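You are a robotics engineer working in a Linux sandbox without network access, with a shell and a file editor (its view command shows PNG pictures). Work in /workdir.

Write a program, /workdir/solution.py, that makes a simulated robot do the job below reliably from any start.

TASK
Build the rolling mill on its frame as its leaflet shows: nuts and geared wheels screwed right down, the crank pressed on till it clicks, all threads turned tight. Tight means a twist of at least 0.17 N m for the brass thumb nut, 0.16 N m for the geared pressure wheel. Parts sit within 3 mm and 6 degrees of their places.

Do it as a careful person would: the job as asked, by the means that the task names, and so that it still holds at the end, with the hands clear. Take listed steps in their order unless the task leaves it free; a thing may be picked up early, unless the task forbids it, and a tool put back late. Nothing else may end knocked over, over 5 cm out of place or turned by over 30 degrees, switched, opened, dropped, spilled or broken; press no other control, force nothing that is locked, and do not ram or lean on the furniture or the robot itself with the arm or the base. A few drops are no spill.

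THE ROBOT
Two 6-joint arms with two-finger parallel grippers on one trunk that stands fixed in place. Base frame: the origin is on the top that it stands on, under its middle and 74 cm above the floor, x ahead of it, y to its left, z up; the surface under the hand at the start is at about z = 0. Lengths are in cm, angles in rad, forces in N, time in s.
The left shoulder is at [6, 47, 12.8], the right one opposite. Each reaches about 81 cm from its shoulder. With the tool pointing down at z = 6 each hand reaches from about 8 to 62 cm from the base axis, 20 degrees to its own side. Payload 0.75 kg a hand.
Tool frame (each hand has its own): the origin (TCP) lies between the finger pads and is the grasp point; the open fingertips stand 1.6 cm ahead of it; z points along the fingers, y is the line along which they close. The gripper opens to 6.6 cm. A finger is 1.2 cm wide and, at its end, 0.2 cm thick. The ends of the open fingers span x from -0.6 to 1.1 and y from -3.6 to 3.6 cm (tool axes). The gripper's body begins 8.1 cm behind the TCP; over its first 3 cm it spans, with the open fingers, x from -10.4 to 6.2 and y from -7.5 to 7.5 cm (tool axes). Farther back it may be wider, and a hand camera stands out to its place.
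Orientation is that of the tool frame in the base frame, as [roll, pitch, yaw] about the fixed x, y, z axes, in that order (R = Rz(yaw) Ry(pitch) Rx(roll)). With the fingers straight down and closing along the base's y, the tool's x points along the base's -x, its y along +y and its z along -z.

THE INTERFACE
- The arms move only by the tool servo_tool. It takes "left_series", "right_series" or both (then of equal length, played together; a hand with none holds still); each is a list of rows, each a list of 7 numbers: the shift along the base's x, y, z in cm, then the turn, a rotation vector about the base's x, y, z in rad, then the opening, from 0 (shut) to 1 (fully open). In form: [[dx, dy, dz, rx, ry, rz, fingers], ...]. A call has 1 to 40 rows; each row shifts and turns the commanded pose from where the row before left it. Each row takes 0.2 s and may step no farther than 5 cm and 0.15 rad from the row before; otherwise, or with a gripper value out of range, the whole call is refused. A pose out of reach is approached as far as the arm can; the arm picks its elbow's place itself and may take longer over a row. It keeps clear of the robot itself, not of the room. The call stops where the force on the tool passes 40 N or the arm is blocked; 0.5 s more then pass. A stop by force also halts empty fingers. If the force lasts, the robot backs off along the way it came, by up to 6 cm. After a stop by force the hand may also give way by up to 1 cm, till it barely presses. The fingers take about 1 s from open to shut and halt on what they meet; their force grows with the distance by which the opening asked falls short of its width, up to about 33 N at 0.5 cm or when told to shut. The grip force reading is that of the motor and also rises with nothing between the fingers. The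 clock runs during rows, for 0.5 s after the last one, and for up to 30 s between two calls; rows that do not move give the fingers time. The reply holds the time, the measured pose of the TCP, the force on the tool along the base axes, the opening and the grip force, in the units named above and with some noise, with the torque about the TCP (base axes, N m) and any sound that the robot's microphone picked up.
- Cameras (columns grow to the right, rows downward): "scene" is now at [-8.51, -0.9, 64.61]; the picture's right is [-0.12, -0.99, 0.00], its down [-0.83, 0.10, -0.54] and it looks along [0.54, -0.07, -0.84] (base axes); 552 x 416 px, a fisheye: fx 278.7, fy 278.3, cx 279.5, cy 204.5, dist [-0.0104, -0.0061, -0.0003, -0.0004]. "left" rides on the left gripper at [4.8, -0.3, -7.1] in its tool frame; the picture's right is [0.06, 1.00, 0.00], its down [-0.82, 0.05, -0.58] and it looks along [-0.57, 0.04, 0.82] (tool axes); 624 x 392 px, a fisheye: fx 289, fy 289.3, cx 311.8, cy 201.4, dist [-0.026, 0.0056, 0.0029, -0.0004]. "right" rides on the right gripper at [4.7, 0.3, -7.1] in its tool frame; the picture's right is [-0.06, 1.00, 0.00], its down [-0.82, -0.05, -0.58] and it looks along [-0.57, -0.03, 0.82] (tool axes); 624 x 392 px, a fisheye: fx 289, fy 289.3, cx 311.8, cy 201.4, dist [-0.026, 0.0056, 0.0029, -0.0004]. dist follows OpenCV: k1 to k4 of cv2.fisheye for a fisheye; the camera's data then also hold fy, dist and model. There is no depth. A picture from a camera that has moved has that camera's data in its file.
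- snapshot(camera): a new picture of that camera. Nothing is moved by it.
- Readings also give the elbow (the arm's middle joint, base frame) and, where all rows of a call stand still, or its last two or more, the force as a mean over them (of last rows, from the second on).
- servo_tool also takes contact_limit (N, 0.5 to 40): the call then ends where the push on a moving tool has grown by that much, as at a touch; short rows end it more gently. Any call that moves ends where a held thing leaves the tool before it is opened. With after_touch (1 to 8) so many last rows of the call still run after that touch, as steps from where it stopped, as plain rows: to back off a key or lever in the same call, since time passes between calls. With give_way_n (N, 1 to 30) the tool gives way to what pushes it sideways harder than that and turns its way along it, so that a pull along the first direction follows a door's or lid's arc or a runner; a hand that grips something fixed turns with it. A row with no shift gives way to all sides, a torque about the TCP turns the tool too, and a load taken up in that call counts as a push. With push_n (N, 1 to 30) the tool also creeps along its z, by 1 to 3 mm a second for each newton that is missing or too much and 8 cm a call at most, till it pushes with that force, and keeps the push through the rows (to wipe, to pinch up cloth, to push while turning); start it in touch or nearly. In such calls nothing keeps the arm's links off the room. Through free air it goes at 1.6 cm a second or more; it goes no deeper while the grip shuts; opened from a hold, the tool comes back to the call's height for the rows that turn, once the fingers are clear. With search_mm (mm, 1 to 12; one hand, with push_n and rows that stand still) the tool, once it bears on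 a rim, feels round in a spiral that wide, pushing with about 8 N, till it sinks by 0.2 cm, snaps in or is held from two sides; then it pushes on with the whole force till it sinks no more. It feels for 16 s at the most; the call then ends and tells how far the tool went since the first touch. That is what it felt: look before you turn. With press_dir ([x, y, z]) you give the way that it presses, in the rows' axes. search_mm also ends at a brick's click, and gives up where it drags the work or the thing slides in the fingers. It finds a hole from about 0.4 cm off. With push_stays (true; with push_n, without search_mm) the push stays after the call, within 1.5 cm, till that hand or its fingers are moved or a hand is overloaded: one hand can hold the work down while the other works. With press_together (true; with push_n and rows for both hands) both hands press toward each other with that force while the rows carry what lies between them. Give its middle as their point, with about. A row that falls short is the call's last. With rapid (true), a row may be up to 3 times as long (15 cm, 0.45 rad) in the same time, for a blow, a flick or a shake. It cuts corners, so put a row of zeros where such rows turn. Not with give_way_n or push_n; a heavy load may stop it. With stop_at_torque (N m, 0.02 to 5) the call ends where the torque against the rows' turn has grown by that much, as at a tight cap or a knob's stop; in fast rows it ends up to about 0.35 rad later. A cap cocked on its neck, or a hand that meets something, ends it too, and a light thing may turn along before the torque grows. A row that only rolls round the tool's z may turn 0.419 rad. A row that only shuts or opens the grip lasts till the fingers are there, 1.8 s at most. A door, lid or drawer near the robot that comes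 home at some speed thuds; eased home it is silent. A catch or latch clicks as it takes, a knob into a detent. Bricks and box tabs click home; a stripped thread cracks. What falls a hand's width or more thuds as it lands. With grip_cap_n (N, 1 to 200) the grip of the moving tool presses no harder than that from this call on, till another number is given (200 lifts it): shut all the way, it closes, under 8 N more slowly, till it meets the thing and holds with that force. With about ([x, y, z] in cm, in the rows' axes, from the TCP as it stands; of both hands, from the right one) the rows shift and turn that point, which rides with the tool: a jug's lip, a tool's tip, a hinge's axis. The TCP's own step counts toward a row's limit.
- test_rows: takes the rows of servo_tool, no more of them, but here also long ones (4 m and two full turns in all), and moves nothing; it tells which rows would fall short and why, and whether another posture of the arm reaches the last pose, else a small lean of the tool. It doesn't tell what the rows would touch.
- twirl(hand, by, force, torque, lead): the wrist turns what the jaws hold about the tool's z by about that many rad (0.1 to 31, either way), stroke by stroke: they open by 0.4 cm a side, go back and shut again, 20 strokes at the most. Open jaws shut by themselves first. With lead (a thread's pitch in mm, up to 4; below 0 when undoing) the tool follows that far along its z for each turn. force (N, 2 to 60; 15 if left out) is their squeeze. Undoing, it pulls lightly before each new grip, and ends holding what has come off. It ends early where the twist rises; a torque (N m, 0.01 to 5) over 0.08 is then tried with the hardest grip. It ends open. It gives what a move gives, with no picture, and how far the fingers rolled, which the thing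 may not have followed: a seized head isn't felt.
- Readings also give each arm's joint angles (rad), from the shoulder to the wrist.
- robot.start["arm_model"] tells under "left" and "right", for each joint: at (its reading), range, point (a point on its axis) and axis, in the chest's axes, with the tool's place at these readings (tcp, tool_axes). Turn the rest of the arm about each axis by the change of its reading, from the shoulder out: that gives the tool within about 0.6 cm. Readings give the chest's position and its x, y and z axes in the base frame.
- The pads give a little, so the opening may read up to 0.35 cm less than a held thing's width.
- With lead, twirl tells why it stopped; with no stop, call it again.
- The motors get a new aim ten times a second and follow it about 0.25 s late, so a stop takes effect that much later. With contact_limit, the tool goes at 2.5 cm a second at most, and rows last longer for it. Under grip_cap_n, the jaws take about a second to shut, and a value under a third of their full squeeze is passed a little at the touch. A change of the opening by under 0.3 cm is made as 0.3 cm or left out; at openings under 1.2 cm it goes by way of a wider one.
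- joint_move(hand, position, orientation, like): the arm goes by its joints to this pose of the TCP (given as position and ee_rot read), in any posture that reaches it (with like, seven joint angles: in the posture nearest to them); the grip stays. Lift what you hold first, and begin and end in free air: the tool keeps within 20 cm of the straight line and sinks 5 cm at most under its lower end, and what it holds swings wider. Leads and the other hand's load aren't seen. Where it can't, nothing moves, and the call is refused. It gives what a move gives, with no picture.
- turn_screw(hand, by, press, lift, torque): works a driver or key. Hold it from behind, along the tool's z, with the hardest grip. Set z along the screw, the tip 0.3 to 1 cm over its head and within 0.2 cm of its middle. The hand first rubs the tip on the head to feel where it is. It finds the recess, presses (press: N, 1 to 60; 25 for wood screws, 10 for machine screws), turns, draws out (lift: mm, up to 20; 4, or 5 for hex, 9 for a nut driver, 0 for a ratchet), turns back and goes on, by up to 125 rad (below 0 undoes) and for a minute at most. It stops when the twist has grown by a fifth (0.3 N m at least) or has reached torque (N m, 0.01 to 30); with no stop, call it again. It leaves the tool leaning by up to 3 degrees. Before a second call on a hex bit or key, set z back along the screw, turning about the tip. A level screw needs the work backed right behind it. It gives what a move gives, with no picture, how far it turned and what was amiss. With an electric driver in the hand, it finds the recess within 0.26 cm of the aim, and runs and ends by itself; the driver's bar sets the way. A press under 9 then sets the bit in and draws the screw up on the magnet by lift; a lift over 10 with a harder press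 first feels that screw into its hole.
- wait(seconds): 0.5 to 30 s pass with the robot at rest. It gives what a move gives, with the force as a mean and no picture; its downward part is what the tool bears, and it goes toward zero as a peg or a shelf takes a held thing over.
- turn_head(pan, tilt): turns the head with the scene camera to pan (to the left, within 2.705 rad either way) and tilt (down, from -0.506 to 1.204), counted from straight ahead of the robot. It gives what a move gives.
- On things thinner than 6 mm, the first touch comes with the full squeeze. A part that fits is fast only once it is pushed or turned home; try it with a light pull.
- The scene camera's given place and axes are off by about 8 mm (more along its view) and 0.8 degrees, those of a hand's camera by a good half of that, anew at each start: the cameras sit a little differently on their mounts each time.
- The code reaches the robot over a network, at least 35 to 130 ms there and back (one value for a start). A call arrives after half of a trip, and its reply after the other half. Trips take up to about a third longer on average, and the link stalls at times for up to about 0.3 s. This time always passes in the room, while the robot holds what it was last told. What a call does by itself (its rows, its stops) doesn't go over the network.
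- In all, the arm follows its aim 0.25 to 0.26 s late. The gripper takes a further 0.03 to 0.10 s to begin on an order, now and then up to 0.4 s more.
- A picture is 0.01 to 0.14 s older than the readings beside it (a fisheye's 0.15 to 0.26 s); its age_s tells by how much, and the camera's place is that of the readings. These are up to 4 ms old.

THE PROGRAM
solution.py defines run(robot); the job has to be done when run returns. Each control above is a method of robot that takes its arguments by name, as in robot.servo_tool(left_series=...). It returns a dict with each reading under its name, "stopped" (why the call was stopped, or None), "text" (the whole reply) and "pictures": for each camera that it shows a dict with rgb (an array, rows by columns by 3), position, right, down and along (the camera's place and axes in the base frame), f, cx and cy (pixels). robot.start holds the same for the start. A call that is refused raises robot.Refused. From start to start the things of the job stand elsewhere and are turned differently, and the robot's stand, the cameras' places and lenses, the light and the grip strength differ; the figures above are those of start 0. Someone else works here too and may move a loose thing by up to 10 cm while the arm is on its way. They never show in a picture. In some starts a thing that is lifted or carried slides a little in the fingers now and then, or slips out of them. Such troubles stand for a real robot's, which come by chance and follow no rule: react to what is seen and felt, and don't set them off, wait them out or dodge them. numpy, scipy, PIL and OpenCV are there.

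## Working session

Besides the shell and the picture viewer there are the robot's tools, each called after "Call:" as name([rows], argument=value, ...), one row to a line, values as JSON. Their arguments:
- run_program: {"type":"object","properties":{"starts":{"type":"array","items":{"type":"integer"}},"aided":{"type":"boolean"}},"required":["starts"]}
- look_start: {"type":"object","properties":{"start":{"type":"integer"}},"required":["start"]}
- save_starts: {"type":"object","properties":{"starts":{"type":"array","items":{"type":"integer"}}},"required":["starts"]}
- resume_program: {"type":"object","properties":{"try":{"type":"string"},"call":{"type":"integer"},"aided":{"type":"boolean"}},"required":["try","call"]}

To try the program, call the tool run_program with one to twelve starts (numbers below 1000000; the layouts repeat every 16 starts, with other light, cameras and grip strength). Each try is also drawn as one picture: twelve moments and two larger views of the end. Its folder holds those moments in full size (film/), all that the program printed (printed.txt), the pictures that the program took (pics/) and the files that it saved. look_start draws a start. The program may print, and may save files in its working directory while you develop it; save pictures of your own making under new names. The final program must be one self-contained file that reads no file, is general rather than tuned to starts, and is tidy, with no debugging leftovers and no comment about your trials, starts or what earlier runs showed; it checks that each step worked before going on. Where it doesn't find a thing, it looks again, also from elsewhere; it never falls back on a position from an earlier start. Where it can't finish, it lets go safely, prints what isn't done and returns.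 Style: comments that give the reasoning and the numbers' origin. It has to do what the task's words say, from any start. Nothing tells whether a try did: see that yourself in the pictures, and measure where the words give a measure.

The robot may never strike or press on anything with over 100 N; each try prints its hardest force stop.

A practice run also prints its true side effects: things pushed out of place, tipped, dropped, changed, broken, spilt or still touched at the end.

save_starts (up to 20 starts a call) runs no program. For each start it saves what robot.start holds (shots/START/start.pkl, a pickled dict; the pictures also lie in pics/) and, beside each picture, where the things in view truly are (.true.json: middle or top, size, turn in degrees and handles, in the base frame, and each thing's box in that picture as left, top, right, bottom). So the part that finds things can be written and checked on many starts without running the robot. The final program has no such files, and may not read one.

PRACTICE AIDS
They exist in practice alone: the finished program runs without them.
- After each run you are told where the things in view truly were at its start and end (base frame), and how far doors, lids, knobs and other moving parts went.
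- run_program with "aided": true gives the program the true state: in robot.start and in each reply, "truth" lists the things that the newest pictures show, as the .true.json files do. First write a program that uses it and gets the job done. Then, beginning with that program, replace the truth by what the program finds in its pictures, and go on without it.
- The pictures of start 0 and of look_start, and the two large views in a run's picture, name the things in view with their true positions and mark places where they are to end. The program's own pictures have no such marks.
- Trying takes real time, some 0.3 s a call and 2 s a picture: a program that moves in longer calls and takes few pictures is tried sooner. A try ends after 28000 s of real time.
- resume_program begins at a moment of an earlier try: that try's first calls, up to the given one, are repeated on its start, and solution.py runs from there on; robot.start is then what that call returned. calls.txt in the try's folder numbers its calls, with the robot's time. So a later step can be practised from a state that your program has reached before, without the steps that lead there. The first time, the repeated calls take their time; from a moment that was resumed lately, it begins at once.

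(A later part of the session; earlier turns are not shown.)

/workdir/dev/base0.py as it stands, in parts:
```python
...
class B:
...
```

```bash
mkdir -p /workdir/dev/src && cd /workdir && cat > dev/src/a_geom.py <<'E'
import math
import time

import cv2
import numpy as np
from scipy.spatial.transform import Rotation

# ------------------------------------------------------------------------------------------------
# Geometry.  Lengths are in cm, poses are 4 x 4 matrices, and angles written out are in degrees.
# ------------------------------------------------------------------------------------------------
EX, EY, EZ = np.eye(3)


def vec(*a):
    return np.array(a, float)


def norm(v):
    return float(np.linalg.norm(v))


def unit(v):
    return np.asarray(v, float) / max(norm(v), 1e-12)


def wrap(deg, period=360.0):
    return (deg + period / 2) % period - period / 2


def exp_rot(w):
    return cv2.Rodrigues(np.asarray(w, float))[0]


def log_rot(R):
    return Rotation.from_matrix(R[:3, :3]).as_rotvec()


def pose(p=(0, 0, 0), R=None):
    T = np.eye(4)
    T[:3, 3] = p
    if R is not None:
        T[:3, :3] = R[:3, :3]
    return T


def shift(x=0.0, y=0.0, z=0.0):
    return pose((x, y, z))


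def turn(axis, deg):
    return pose(R=exp_rot(unit(axis) * math.radians(deg)))


def flat(x, y, yaw, z=0.0):
    """An upright pose."""
    return shift(x, y, z) @ turn(EZ, yaw)


def inv(T):
    return pose(-T[:3, :3].T @ T[:3, 3], T[:3, :3].T)


def apply(T, pts):
    return np.asarray(pts, float) @ T[:3, :3].T + T[:3, 3]


def yaw_of(T):
    return math.degrees(math.atan2(T[1, 0] - T[0, 1], T[0, 0] + T[1, 1]))


def tilt_of(T):
    return math.degrees(math.acos(np.clip(T[2, 2], -1, 1)))


def angle_between(A, B):
    return math.degrees(norm(log_rot(A[:3, :3] @ B[:3, :3].T)))


def blend(A, B, s):
    R = exp_rot(s * log_rot(B[:3, :3] @ A[:3, :3].T)) @ A[:3, :3]
    return pose(A[:3, 3] + s * (B[:3, 3] - A[:3, 3]), R)


DOWN = pose(R=np.diag([-1.0, 1.0, -1.0]))   # fingers down, closing along y, camera on the -x side


class Camera:
    """A fisheye picture with its lens and its pose T (columns: right, down, along, position)."""

    def __init__(self, picture):
        self.rgb = np.ascontiguousarray(picture["rgb"])
        self.h, self.w = self.rgb.shape[:2]
        self.f = vec(picture["f"], picture.get("fy", picture["f"]))
        self.c = vec(picture["cx"], picture["cy"])
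        self.k = np.array(picture["dist"], float)
        u, _, vt = np.linalg.svd(np.array([picture["right"], picture["down"], picture["along"]]).T)
        self.T = pose(picture["position"], u @ vt)

    def _bend(self, theta):
        t, k = theta * theta, self.k
        return 1 + t * (k[0] + t * (k[1] + t * (k[2] + t * k[3])))

    def to_pixels(self, pc):
        """Pixels of points given in the camera's axes."""
        r = np.hypot(pc[..., 0], pc[..., 1]) + 1e-9
        theta = np.arctan2(r, pc[..., 2])
        return pc[..., :2] * (theta * self._bend(np.minimum(theta, 1.5)) / r)[..., None] * self.f + self.c

    def project(self, pts):
        return self.to_pixels((np.asarray(pts, float) - self.T[:3, 3]) @ self.T[:3, :3])

    def rays(self, uv):
        """Unit rays through pixels, in the camera's axes."""
        m = (np.asarray(uv, float) - self.c) / self.f
        d = np.hypot(m[..., 0], m[..., 1]) + 1e-9
        theta = d
        for _ in range(5):
            theta = d / self._bend(theta)
        return np.concatenate([m * (np.sin(theta) / d)[..., None], np.cos(theta)[..., None]], -1)

    def on_plane(self, uv, z=0.0):
        """Where the rays through pixels meet the level plane at height z."""
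        d = self.rays(uv) @ self.T[:3, :3].T
        return self.T[:3, 3] + d * ((z - self.T[2, 3]) / np.minimum(d[..., 2], -1e-3))[..., None]


# ------------------------------------------------------------------------------------------------
# Arm kinematics.  The link lengths are those of robot.start["arm_model"] with all joints at zero.
# ------------------------------------------------------------------------------------------------
SHOULDER = {"left": vec(6, 47, 12.8), "right": vec(6, -47, 12.8)}
ROLL_SIGN = {"left": -1.0, "right": 1.0}     # the left arm's three roll joints count the other way
UPPER_ARM, FOREARM, HAND = vec(5.955, 0, 30.0), 30.0, 19.98
JOINT_MIN = vec(-3.054, -1.815, 0.035, -3.054, -1.833, -3.054)
JOINT_MAX = vec(3.054, 1.222, 3.107, 3.054, 2.199, 3.054)


def link_poses(side, q):
    """The pose of each of the six joints, and last that of the tool."""
    s = ROLL_SIGN[side]
    steps = (SHOULDER[side], (0, 0, 0), UPPER_ARM, (0, 0, FOREARM), (0, 0, 0), (0, 0, 0))
    T, out = np.eye(4), []
    for step, axis, angle in zip(steps, (s * EZ, EY, EY, s * EZ, EY, s * EZ), q):
        T = T @ pose(step, exp_rot(axis * angle))
        out.append(T)
    return out + [T @ shift(z=HAND)]


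def forward(side, q):
    return link_poses(side, q)[-1]


def jacobian(side, q):
    """The tool's shift (cm) and turn (rad) for each rad of each joint."""
    links, s = link_poses(side, q), ROLL_SIGN[side]
    axes = np.array([L[:3, :3] @ a for L, a in zip(links, (s * EZ, EY, EY, s * EZ, EY, s * EZ))])
    levers = links[-1][:3, 3] - np.array([L[:3, 3] for L in links[:6]])
    return np.vstack([np.cross(axes, levers).T, axes.T])


def inverse(side, T):
    """Joint angles for a tool pose, elbow up and wrist bent down; None if it is out of reach."""
    s = ROLL_SIGN[side]
    w = T[:3, 3] - HAND * T[:3, 2] - SHOULDER[side]
    upper, lean = math.hypot(UPPER_ARM[0], UPPER_ARM[2]), math.atan2(UPPER_ARM[0], UPPER_ARM[2])
    cos_bend = (w @ w - upper ** 2 - FOREARM ** 2) / (2 * upper * FOREARM)
    if abs(cos_bend) >= 1:
        return None
    bend, bearing = math.acos(cos_bend), math.atan2(w[1], w[0])
    q1 = (math.atan2(math.hypot(w[0], w[1]), w[2]) - lean
          - math.atan2(FOREARM * math.sin(bend), upper + FOREARM * cos_bend))
    q2 = bend + lean
    W = (exp_rot(EZ * bearing) @ exp_rot(EY * (q1 + q2))).T @ T[:3, :3]
    return vec(s * bearing, q1, q2, s * math.atan2(W[1, 2], W[0, 2]),
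               math.acos(np.clip(W[2, 2], -1, 1)), s * math.atan2(W[2, 1], -W[2, 0]))


E
cat > dev/t1.py <<'E'
import sys; sys.path.insert(0,'/workdir/dev/src')
from a_geom import *
import pickle
np.set_printoptions(precision=3,suppress=True,linewidth=160)
R=[pickle.load(open(f'/workdir/runs/003_start0/leaf{i}.pkl','rb')) for i in range(6)]
print(R[0].keys())
C=[Camera(r['pictures']['left']) for r in R]
def tri(obs):
    A=np.zeros((3,3));b=np.zeros(3)
    for c,uv in obs:
        d=c.T[:3,:3]@c.rays(vec(623-uv[0],391-uv[1]));M=np.eye(3)-np.outer(d,d);A+=M;b+=M@c.T[:3,3]
    return np.linalg.solve(A,b)
print(tri([(C[0],(274,304)),(C[1],(891-624,296)),(C[2],(172,701-392)),(C[3],(751-624,666-392))]))
print(tri([(C[0],(279,48)),(C[1],(905-624,-15))]))
d=pickle.load(open('/workdir/runs/003_start0/scene1.pkl','rb'));c=Camera(d['pictures']['scene'])
print(tri([(C[0],(279,48)),(c,(623-(261-54)*1.04,391-(685-600)*1.04))]))
print(c.on_plane(vec((390-54)*1.04,(777-600)*1.04)))
for s in range(4):
    d=pickle.load(open(f'/workdir/shots/{s}/start.pkl','rb'))
    for h in('left','right'):
        q=np.delete(d[h+'_joint angles'],2);T=pose(d[h+'_position'],Rotation.from_euler('xyz',d[h+'_ee_rot']).as_matrix())
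        print(forward(h,q)[:3,3]-T[:3,3],angle_between(forward(h,q),T),inverse(h,T)-q)
E
python3 dev/t1.py
```

```text
dict_keys(['stopped', 'text', 'taken', 'truth', 'pictures'])
[52.163 23.888 -0.084]
[70.438 25.224 26.424]
[67.154 24.169 26.421]
[ 53.577 -19.372   0.   ]
[ 0.034 -0.013  0.014] 0.06899378753136612 [ 0.    -0.002  0.003  0.001 -0.001 -0.   ]
[0.012 0.033 0.013] 0.10245341819657794 [-0.    -0.001  0.002 -0.    -0.001  0.001]
[-0.033 -0.012  0.047] 0.1296517238149609 [-0.     0.     0.001 -0.001 -0.001  0.001]
[-0.008  0.001 -0.026] 0.09698658527607984 [ 0.     0.    -0.001 -0.001  0.001  0.001]
[-0.009  0.01  -0.003] 0.2073741652089505 [ 0.001  0.    -0.    -0.003 -0.     0.002]
[-0.051  0.002 -0.002] 0.08781264038664623 [-0.001  0.    -0.    -0.    -0.001  0.   ]
[-0.01   0.023  0.004] 0.047000400039398024 [ 0.     0.001 -0.001 -0.001  0.     0.   ]
[ 0.003 -0.052 -0.025] 0.1483866629612809 [ 0.     0.    -0.001  0.001 -0.001 -0.001]
```

```bash
cd /workdir && cat > dev/photo_base.py <<'E'
import pickle
np.set_printoptions(precision=2,suppress=True,linewidth=160)
CAM={}
HP=[]
for z in np.linspace(1.6,-8,8):
    for y in (-1,1):
        for x in(-1.5,1.5):
            HP+= [(x,y*3.3,z),(x,y*(3.6+(1.6-z)*0.4),z)]
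for z in (-8.1,-11,-14):
    for x in np.linspace(-10.4,6.2,8):
        for y in np.linspace(-7.5,7.5,7):
            if abs(y)<3 or abs(x)<4: HP.append((x,y,z))
HP+=[(4.8,0,-6),(6.2,0,-7)]
HP=np.array(HP)
class B:
    def __init__(s,robot):
        s.r=robot; s.last=robot.start; s.g={'left':1.,'right':1.}; s.shots=[]
        s.cmd={h:s.pose(h) for h in s.g}
        for h in s.g: CAM[h]=inv(s.pose(h))@Camera(robot.start['pictures'][h]).T
        s.obs=[(t['centre'][0],t['centre'][1],(7.5 if t['tilt'] else math.hypot(*t['size'][:2])/2),t['foot_top_z'][1]) for t in robot.start.get('truth',[])]
        s.truth=robot.start.get('truth')
    def pose(s,h):
        return pose(s.last[h+'_position'],Rotation.from_euler('xyz',s.last[h+'_ee_rot']).as_matrix())
    def ok(s,h,T,m=2.0):
        q=inverse(h,T)
        if q is None or (q<JOINT_MIN+.05).any() or (q>JOINT_MAX-.05).any() or q[2]<0.45 or q[4]<0.25 or abs(q[3])>1.9: return False
        L=link_poses(h,q)
        e,w=L[2][:3,3],L[3][:3,3]
        P=np.vstack([apply(T,HP)]+[e+(w-e)*t-EZ*4 for t in np.linspace(0,1,8)])
        if P[:,2].min()<m: return False
        for x,y,r,z in s.obs:
            if ((np.hypot(P[:,0]-x,P[:,1]-y)<r+m)&(P[:,2]<z+m)).any(): return False
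        if ((P[:,0]>52+0.6*P[:,2]-m)&(P[:,1]<27)&(P[:,1]>-22)&(P[:,2]<30)).any(): return False
        return True
    def path_ok(s,h,A,Bb):
        q0=None
        for t in np.linspace(0,1,20):
            T=blend(A,Bb,t)
            if t>0 and not s.ok(h,T,1.7): return False
            q=inverse(h,T)
            if q0 is not None and np.abs(q-q0).max()>0.6: return False
            q0=q
        return True
    def move(s,h,T,g=None,step=3,quiet=False,**kw):
        A=s.cmd[h]; d=T[:3,3]-A[:3,3]; w=log_rot(T[:3,:3]@A[:3,:3].T)
        if g is not None: s.g[h]=g
        n=int(max(1,np.ceil(norm(d)/step),np.ceil(norm(w)/0.13)))
        rows=[[*(d/n),*(w/n),s.g[h]]]*n+[[0]*6+[s.g[h]]]*3
        s.last=s.r.servo_tool(**{h+'_series':[list(map(float,r)) for r in rows]},**kw)
        s.cmd[h]=T; M=s.pose(h)
        if not quiet or s.last['stopped'] or norm(M[:3,3]-T[:3,3])>2: print('move',h,T[:3,3],'err',M[:3,3]-T[:3,3],round(angle_between(M,T),2),s.last['stopped'],s.last[h+'_force'],s.last['time_s'])
        if norm(M[:3,3]-T[:3,3])>2.5: s.cmd[h]=M; print(s.last['text'])
        return s.last
    def goto(s,h,T):
        A=s.cmd[h]; home=shift(28,22 if h=='left' else -18,24)@DOWN
        for way in ([T],[shift(z=6)@A,shift(z=6)@T,T],[shift(z=6)@A,home,shift(z=6)@T,T],[shift(z=12)@A,home,shift(z=12)@T,T],[home,T]):
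            if all(s.path_ok(h,a,b) for a,b in zip([A]+way,way)):
                for W in way: s.move(h,W,quiet=True)
                return True
        return False
    def snap(s,c,name):
        r=s.r.snapshot(camera=c); d=dict(s.last); d.update(r); d['name']=name; d['cam']=c; s.shots.append(d)
        return r
    def save(s): pickle.dump(s.shots,open('shots.pkl','wb'))
    def look(s,h,name,target,az,el,dist,rolls=(0,30,-30,60,-60,90,-90,130,-130,180),up=(20,30,10)):
        d=vec(math.cos(math.radians(az))*math.cos(math.radians(el)),math.sin(math.radians(az))*math.cos(math.radians(el)),-math.sin(math.radians(el)))
        right=vec(-math.sin(math.radians(az)),math.cos(math.radians(az)),0)
        for k in (1,1.2,1.45,1.8):
          for u in up:
            for roll in rolls:
                C=pose(np.array(target)-d*dist*k,np.array([right,np.cross(d,right),d]).T)@turn(EZ,roll)@turn(EX,-u)
                T=C@inv(CAM[h])
                if s.ok(h,T) and s.goto(h,T):
                    s.snap(h,f'{name}_{az}_{el}'); return True
        print('no view',name,az,el)
E
cat dev/src/a_geom.py dev/photo_base.py > solution.py; cat >> solution.py <<'E'
def run(robot):
    b=B(robot)
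    b.obs+=[(31,3,7,14),(38,-38,10,26),(-4,0,6,70),(39,-20,5,7)]
    b.move('right',shift(25,-35,32)@DOWN)
    def leaf(u,v): return vec(52.3+16*v,24-43*u,26*v)
    for v in (0.75,0.47,0.17):
        for u in (0.1,0.3,0.5):
            b.look('left','leaf%.1f_%.1f'%(u,v),leaf(u,v),0 if u<0.4 else -10,31,10.5,up=(3,),rolls=(0,20,-20))
    b.goto('left',shift(25,35,30)@DOWN)
    b.move('right',shift(25,-15,28)@DOWN)
    for v in (0.75,0.47,0.17):
        for u in (0.9,0.7) if v>.3 else (0.85,0.56):
            b.look('right','leaf%.1f_%.1f'%(u,v),leaf(u,v),0 if u>0.8 else 12,31 if v>.3 else 40,10.5,up=(3,),rolls=(0,20,-20))
    b.save()
E
cat > dev/mos.py <<'E'
import pickle,sys,cv2,numpy as np,re,glob
def load(run):
    return pickle.load(open(glob.glob(f'/workdir/runs/{int(run):03d}_*/shots.pkl')[0],'rb'))
def mosaic(ims,cols,out='/workdir/pics/a.png'):
    h=max(i.shape[0] for i in ims);w=max(i.shape[1] for i in ims)
    ims=[cv2.copyMakeBorder(i,0,h-i.shape[0],0,w-i.shape[1],cv2.BORDER_CONSTANT) for i in ims]
    while len(ims)%cols: ims.append(ims[0]*0)
    cv2.imwrite(out,np.vstack([np.hstack(ims[i:i+cols]) for i in range(0,len(ims),cols)]))
def label(im,t):
    im=np.ascontiguousarray(im)
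    cv2.putText(im,t,(3,13),0,0.45,(0,0,0),3);cv2.putText(im,t,(3,13),0,0.45,(0,255,255),1);return im
E
```

```text
(no output)
```

Call:
run_program(starts=[0], aided=true)

```text
start 0: the program ran to its end; ended at 32 s after 23 calls; force stops 0; side effects: none; picture: runs/004_start0/film.png
truly, at the start (base frame, cm): bronze bearing saddle middle [6.3, 12.7, 1.2], turned -110.0 degrees; bronze bearing saddle middle [56.0, 28.7, 1.2], turned -128.0 degrees; long drive roll middle [20.3, 29.7, 2.8], turned -8.0 degrees; white bearing spacer middle [40.0, 34.7, 1.8], turned 79.0 degrees; white bearing spacer middle [42.7, 26.2, 1.8], turned 136.0 degrees; short top roll middle [27.0, 29.8, 2.8], turned -8.0 degrees; black bearing shoe middle [34.4, -15.0, 1.2], turned 113.0 degrees; black bearing shoe middle [35.0, 17.3, 1.2], turned -120.0 degrees; mill bridge middle [45.2, 6.8, 2.4], turned 79.0 degrees; pinion tee handle middle [47.4, -13.8, 6.5], turned 88.0 degrees; gear guard middle [14.4, 6.4, 6.7], turned 83.0 degrees; feed guide middle [11.7, -4.5, 4.8], turned -103.0 degrees; brass thumb nut middle [27.3, -13.1, 0.7], turned -122.0 degrees; geared pressure wheel middle [42.8, -4.5, 3.0], turned -173.0 degrees; brass thumb nut middle [18.5, -6.8, 0.7], turned 69.0 degrees; geared pressure wheel middle [55.1, -23.8, 3.0], turned 93.0 degrees
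truly, at the end (base frame, cm): bronze bearing saddle middle [6.3, 12.7, 1.2], turned -110.0 degrees; bronze bearing saddle middle [56.0, 28.7, 1.2], turned -128.0 degrees; long drive roll middle [20.3, 29.7, 2.8], turned -8.0 degrees; white bearing spacer middle [40.0, 34.7, 1.8], turned 79.0 degrees; white bearing spacer middle [42.7, 26.2, 1.8], turned 136.0 degrees; short top roll middle [27.0, 29.8, 2.8], turned -8.0 degrees; black bearing shoe middle [34.4, -15.0, 1.2], turned 113.0 degrees; black bearing shoe middle [35.0, 17.3, 1.2], turned -120.0 degrees; mill bridge middle [45.2, 6.8, 2.4], turned 79.0 degrees; pinion tee handle middle [47.4, -13.8, 6.5], turned 88.0 degrees; gear guard middle [14.4, 6.4, 6.7], turned 83.0 degrees; feed guide middle [11.7, -4.5, 4.8], turned -103.0 degrees; brass thumb nut middle [27.3, -13.1, 0.7], turned -122.0 degrees; geared pressure wheel middle [42.8, -4.5, 3.0], turned -173.0 degrees; brass thumb nut middle [18.5, -6.8, 0.7], turned 69.0 degrees; geared pressure wheel middle [55.1, -23.8, 3.0], turned 93.0 degrees
move right [ 25. -35.  32.] err [-0.03  0.16  0.24] 0.4 None [1.3, 2.5, 2.7] 2.4
no view leaf0.5_0.8 -10 31
no view leaf0.3_0.2 0 31
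no view leaf0.5_0.2 -10 31
move right [ 25. -15.  28.] err [-0.13 -0.01 -0.02] 0.34 None [-2.1, -4.1, -2.9] 22.9
no view leaf0.7_0.8 12 31
no view leaf0.8_0.2 0 40
```

```bash
cd /workdir/dev && python3 -c "
from mos import *
S=load(4)
ims=[label(cv2.resize(s['pictures'][s['cam']]['rgb'][::-1,::-1,::-1][70:340,190:440],None,fx=1.6,fy=1.6,interpolation=cv2.INTER_CUBIC),s['name']) for s in S]
mosaic(ims,4)"
```

```text
(no output)
```

View /workdir/pics/a.png

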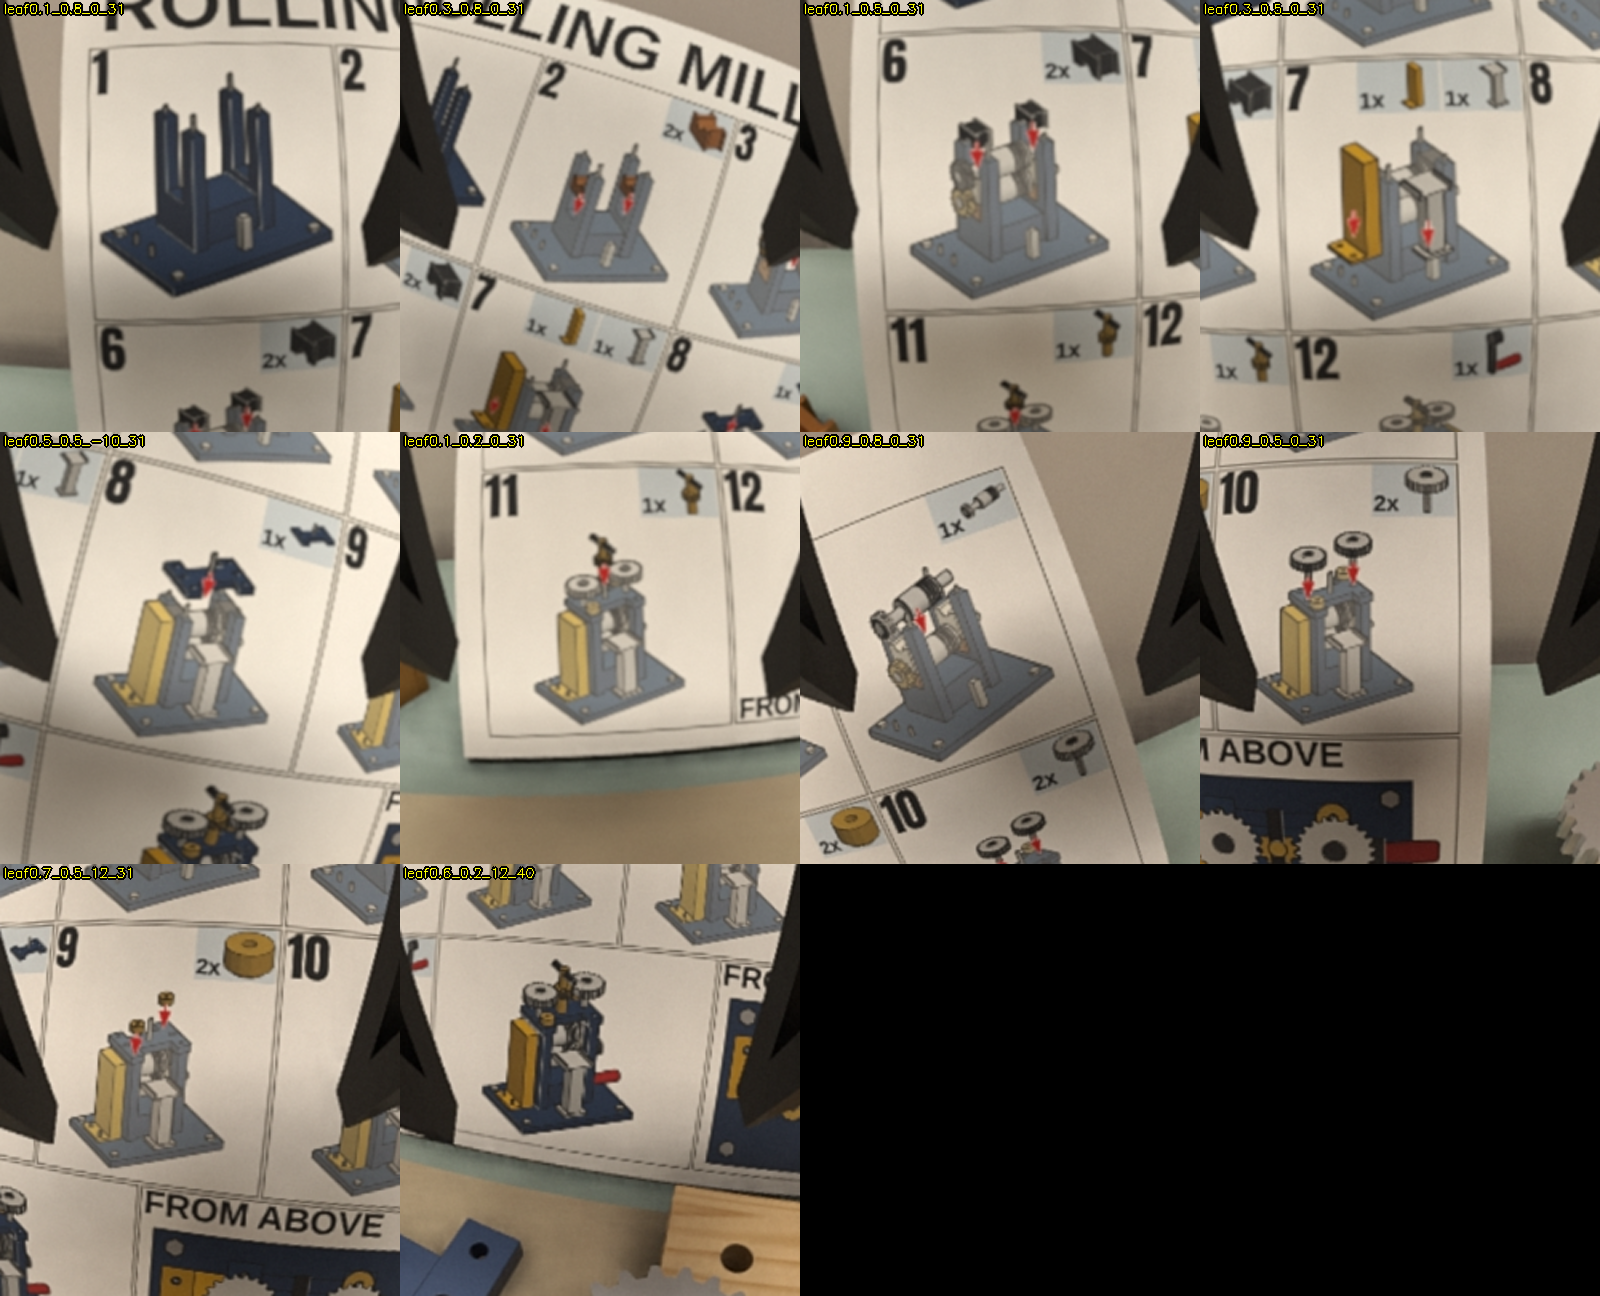

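```bash
cd /workdir && cat dev/src/a_geom.py dev/photo_base.py > solution.py; cat >> solution.py <<'E'
def run(robot):
    b=B(robot)
    b.obs+=[(31,3,6,14),(38,-38,10,26),(-4,0,6,70),(39,-21,5,7)]
    b.move('right',shift(25,-35,32)@DOWN)
    def leaf(u,v): return vec(52.3+16*v,24-43*u,26*v)
    L=lambda *a,**k:b.look('left',*a,**k)
    R=lambda *a,**k:b.look('right',*a,**k)
    L('leaf12',leaf(0.3,0.17),0,50,10.5,up=(3,10),rolls=(0,20,-20))
    L('leaf3',leaf(0.5,0.75),-15,20,12,up=(3,-10),rolls=(0,20,-20))
    for az,el in ((0,85),(0,55),(-45,50),(-90,45),(-90,30),(-135,50),(-90,70),(-170,60)): L('frame',(31,3,6),az,el,17)
    for az,el in ((0,88),(-90,45)): L('frametop',(31,6,12),az,el,10)
    for n,p in (('saddle',(56,28.7,1.2)),('spacer',(42.7,26.2,1.8)),('shoe',(35,17.3,1.2))):
        for az,el in ((0,88),(0,45),(-50,45),(50,45),(-100,50)): L(n,p,az,el,9.5)
    for az,el in ((0,88),(0,50),(-90,45),(90,55),(-45,50),(180,60)): L('rolls',(23,29.7,2.8),az,el,15)
    for az,el in ((0,88),(20,50),(70,55)): L('rollend',(19.5,23.5,2.8),az,el,9.5)
    for az,el in ((0,88),(-90,45),(-50,40),(-130,45),(-90,25)): L('guard',(14.4,6.4,6),az,el,16)
    b.goto('left',shift(25,30,30)@DOWN)
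    b.move('right',shift(25,-15,28)@DOWN)
    R('leafabove',leaf(0.85,0.17),0,55,13,up=(3,10),rolls=(0,20,-20))
    R('leaf4',leaf(0.7,0.75),15,20,12,up=(3,-10),rolls=(0,20,-20))
    for az,el in ((45,50),(90,45),(90,30),(135,50),(90,70)): R('frame',(31,3,6),az,el,17)
    for n,p,d in (('bridge',(45.2,6.8,1),14),('tee',(47.4,-13.8,6.5),12),('wheel',(55.1,-23.8,3),11),('crank',(39,-21,2),12),('guide',(11.7,-4.5,5),14),('guard',(14.4,6.4,6),17)):
        for az,el in ((0,88),(0,40),(45,35),(90,35),(135,45)): R(n,p,az,el,d)
    for az,el in ((0,88),(60,45)): R('nut',(27.3,-13.1,0.7),az,el,9.5)
    b.goto('right',shift(25,-15,28)@DOWN)
    b.move('left',shift(30,12,25)@DOWN)
    R('hand',(30,12,31),90,0,22)
    b.move('left',shift(30,12,25)@turn(EZ,90)@DOWN)
    R('hand',(30,12,31),90,0,22)
    b.save()
E
```

```text
(no output)
```

Call:
run_program(starts=[0], aided=true)

```text
start 0: the program ran to its end; ended at 386 s after 208 calls; force stops 0; side effects: none; picture: runs/005_start0/film.png
truly, at the start (base frame, cm): bronze bearing saddle middle [6.3, 12.7, 1.2], turned -110.0 degrees; bronze bearing saddle middle [56.0, 28.7, 1.2], turned -128.0 degrees; long drive roll middle [20.3, 29.7, 2.8], turned -8.0 degrees; white bearing spacer middle [40.0, 34.7, 1.8], turned 79.0 degrees; white bearing spacer middle [42.7, 26.2, 1.8], turned 136.0 degrees; short top roll middle [27.0, 29.8, 2.8], turned -8.0 degrees; black bearing shoe middle [34.4, -15.0, 1.2], turned 113.0 degrees; black bearing shoe middle [35.0, 17.3, 1.2], turned -120.0 degrees; mill bridge middle [45.2, 6.8, 2.4], turned 79.0 degrees; pinion tee handle middle [47.4, -13.8, 6.5], turned 88.0 degrees; gear guard middle [14.4, 6.4, 6.7], turned 83.0 degrees; feed guide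 middle [11.7, -4.5, 4.8], turned -103.0 degrees; brass thumb nut middle [27.3, -13.1, 0.7], turned -122.0 degrees; geared pressure wheel middle [42.8, -4.5, 3.0], turned -173.0 degrees; brass thumb nut middle [18.5, -6.8, 0.7], turned 69.0 degrees; geared pressure wheel middle [55.1, -23.8, 3.0], turned 93.0 degrees
truly, at the end (base frame, cm): bronze bearing saddle middle [6.3, 12.7, 1.2], turned -110.0 degrees; bronze bearing saddle middle [56.0, 28.7, 1.2], turned -128.0 degrees; long drive roll middle [20.3, 29.7, 2.8], turned -8.0 degrees; white bearing spacer middle [40.0, 34.7, 1.8], turned 79.0 degrees; white bearing spacer middle [42.7, 26.2, 1.8], turned 136.0 degrees; short top roll middle [27.0, 29.8, 2.8], turned -8.0 degrees; black bearing shoe middle [34.4, -15.0, 1.2], turned 113.0 degrees; black bearing shoe middle [35.0, 17.3, 1.2], turned -120.0 degrees; mill bridge middle [45.2, 6.8, 2.4], turned 79.0 degrees; pinion tee handle middle [47.4, -13.8, 6.5], turned 88.0 degrees; gear guard middle [14.4, 6.4, 6.7], turned 83.0 degrees; feed guide middle [11.7, -4.5, 4.8], turned -103.0 degrees; brass thumb nut middle [27.3, -13.1, 0.7], turned -122.0 degrees; geared pressure wheel middle [42.8, -4.5, 3.0], turned -173.0 degrees; brass thumb nut middle [18.5, -6.8, 0.7], turned 69.0 degrees; geared pressure wheel middle [55.1, -23.8, 3.0], turned 93.0 degrees
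move right [ 25. -35.  32.] err [0.02 0.13 0.27] 0.31 None [1.4, 2.5, 2.7] 2.4
move left [56.35  4.75 22.72] err [ 0.22  0.15 -2.25] 2.15 None [0.4, -1.4, -2.1] 8.2
no view shoe 50 45
move right [ 25. -15.  28.] err [-0.06 -0.19  0.1 ] 0.31 None [-1.8, -3.5, -2.7] 241.5
no view bridge 0 88
no view bridge 0 40
no view bridge 45 35
no view bridge 135 45
no view tee 45 35
no view tee 90 35
no view wheel 0 40
no view wheel 45 35
no view wheel 90 35
no view wheel 135 45
no view crank 45 35
no view crank 90 35
no view crank 135 45
no view guide 0 40
no view guard 0 40
no view guard 45 35
move left [30. 12. 25.] err [0.65 0.3  0.22] 0.58 None [-2.6, 4.7, -3.0] 375.9
move left [30. 12. 25.] err [0.46 0.28 0.05] 1.6 None [-2.9, 5.4, -3.2] 384.2
```

```bash
cd /workdir/dev && cat > show.py <<'E'
from mos import *
S=load(sys.argv[1]);pat=sys.argv[2];cols=int(sys.argv[3])
crop=eval(sys.argv[4]) if len(sys.argv)>4 else (0,392,0,624);z=float(sys.argv[5]) if len(sys.argv)>5 else 1
ims=[label(cv2.resize(s['pictures'][s['cam']]['rgb'][::-1,::-1,::-1][crop[0]:crop[1],crop[2]:crop[3]],None,fx=z,fy=z,interpolation=cv2.INTER_CUBIC),f"{i} {s['cam'][0]} {s['name']}") for i,s in enumerate(S) if re.match(pat,s['name'])]
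mosaic(ims,cols)
E
python3 show.py 5 'frame' 4 100,392,130,494 1.15
```

```text
(no output)
```

View /workdir/pics/a.png

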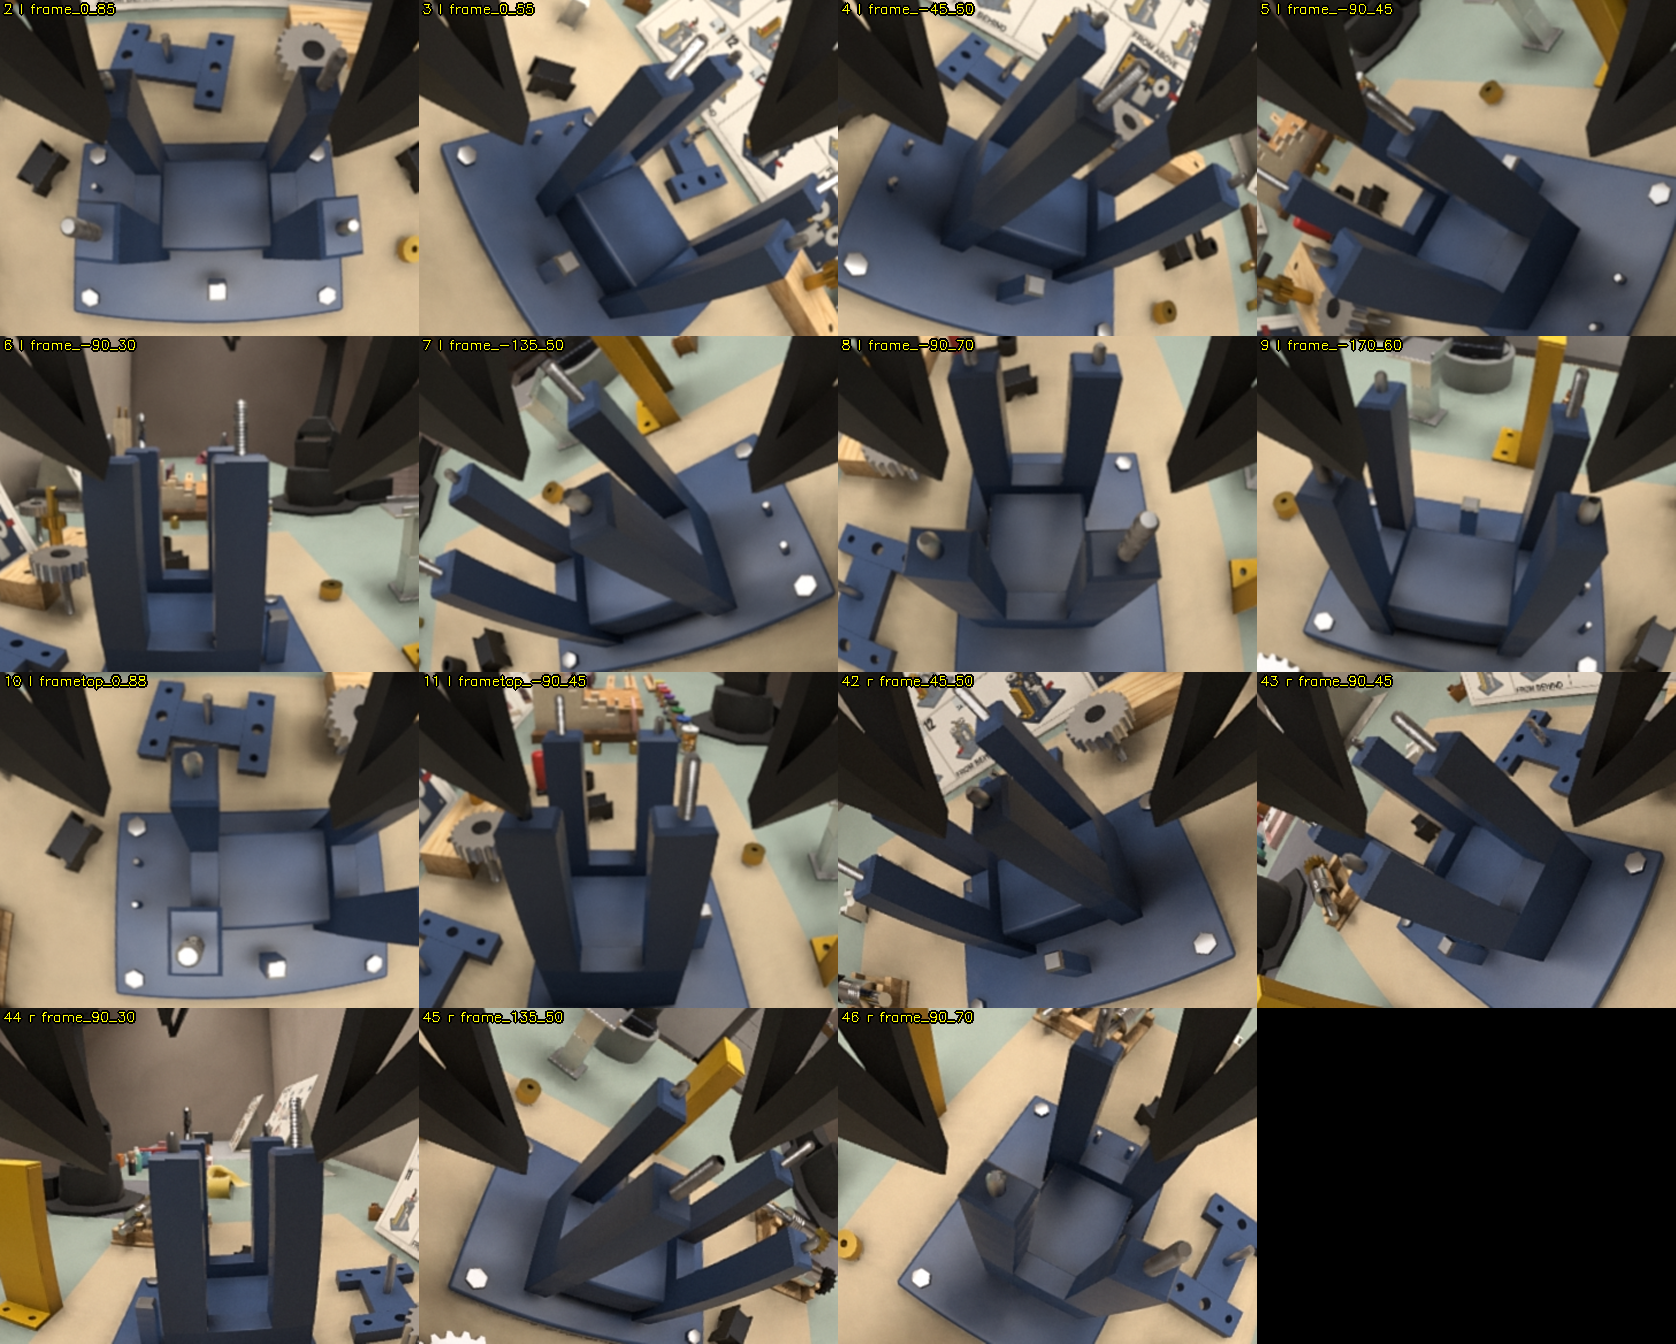

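```bash
cd /workdir/dev && python3 show.py 5 'saddle|spacer|shoe|nut' 4 200,380,212,412 2; cp ../pics/a.png ../pics/b.png;  python3 show.py 5 'roll|leaf' 4 100,392,150,474 1.3
```

```text
(no output)
```

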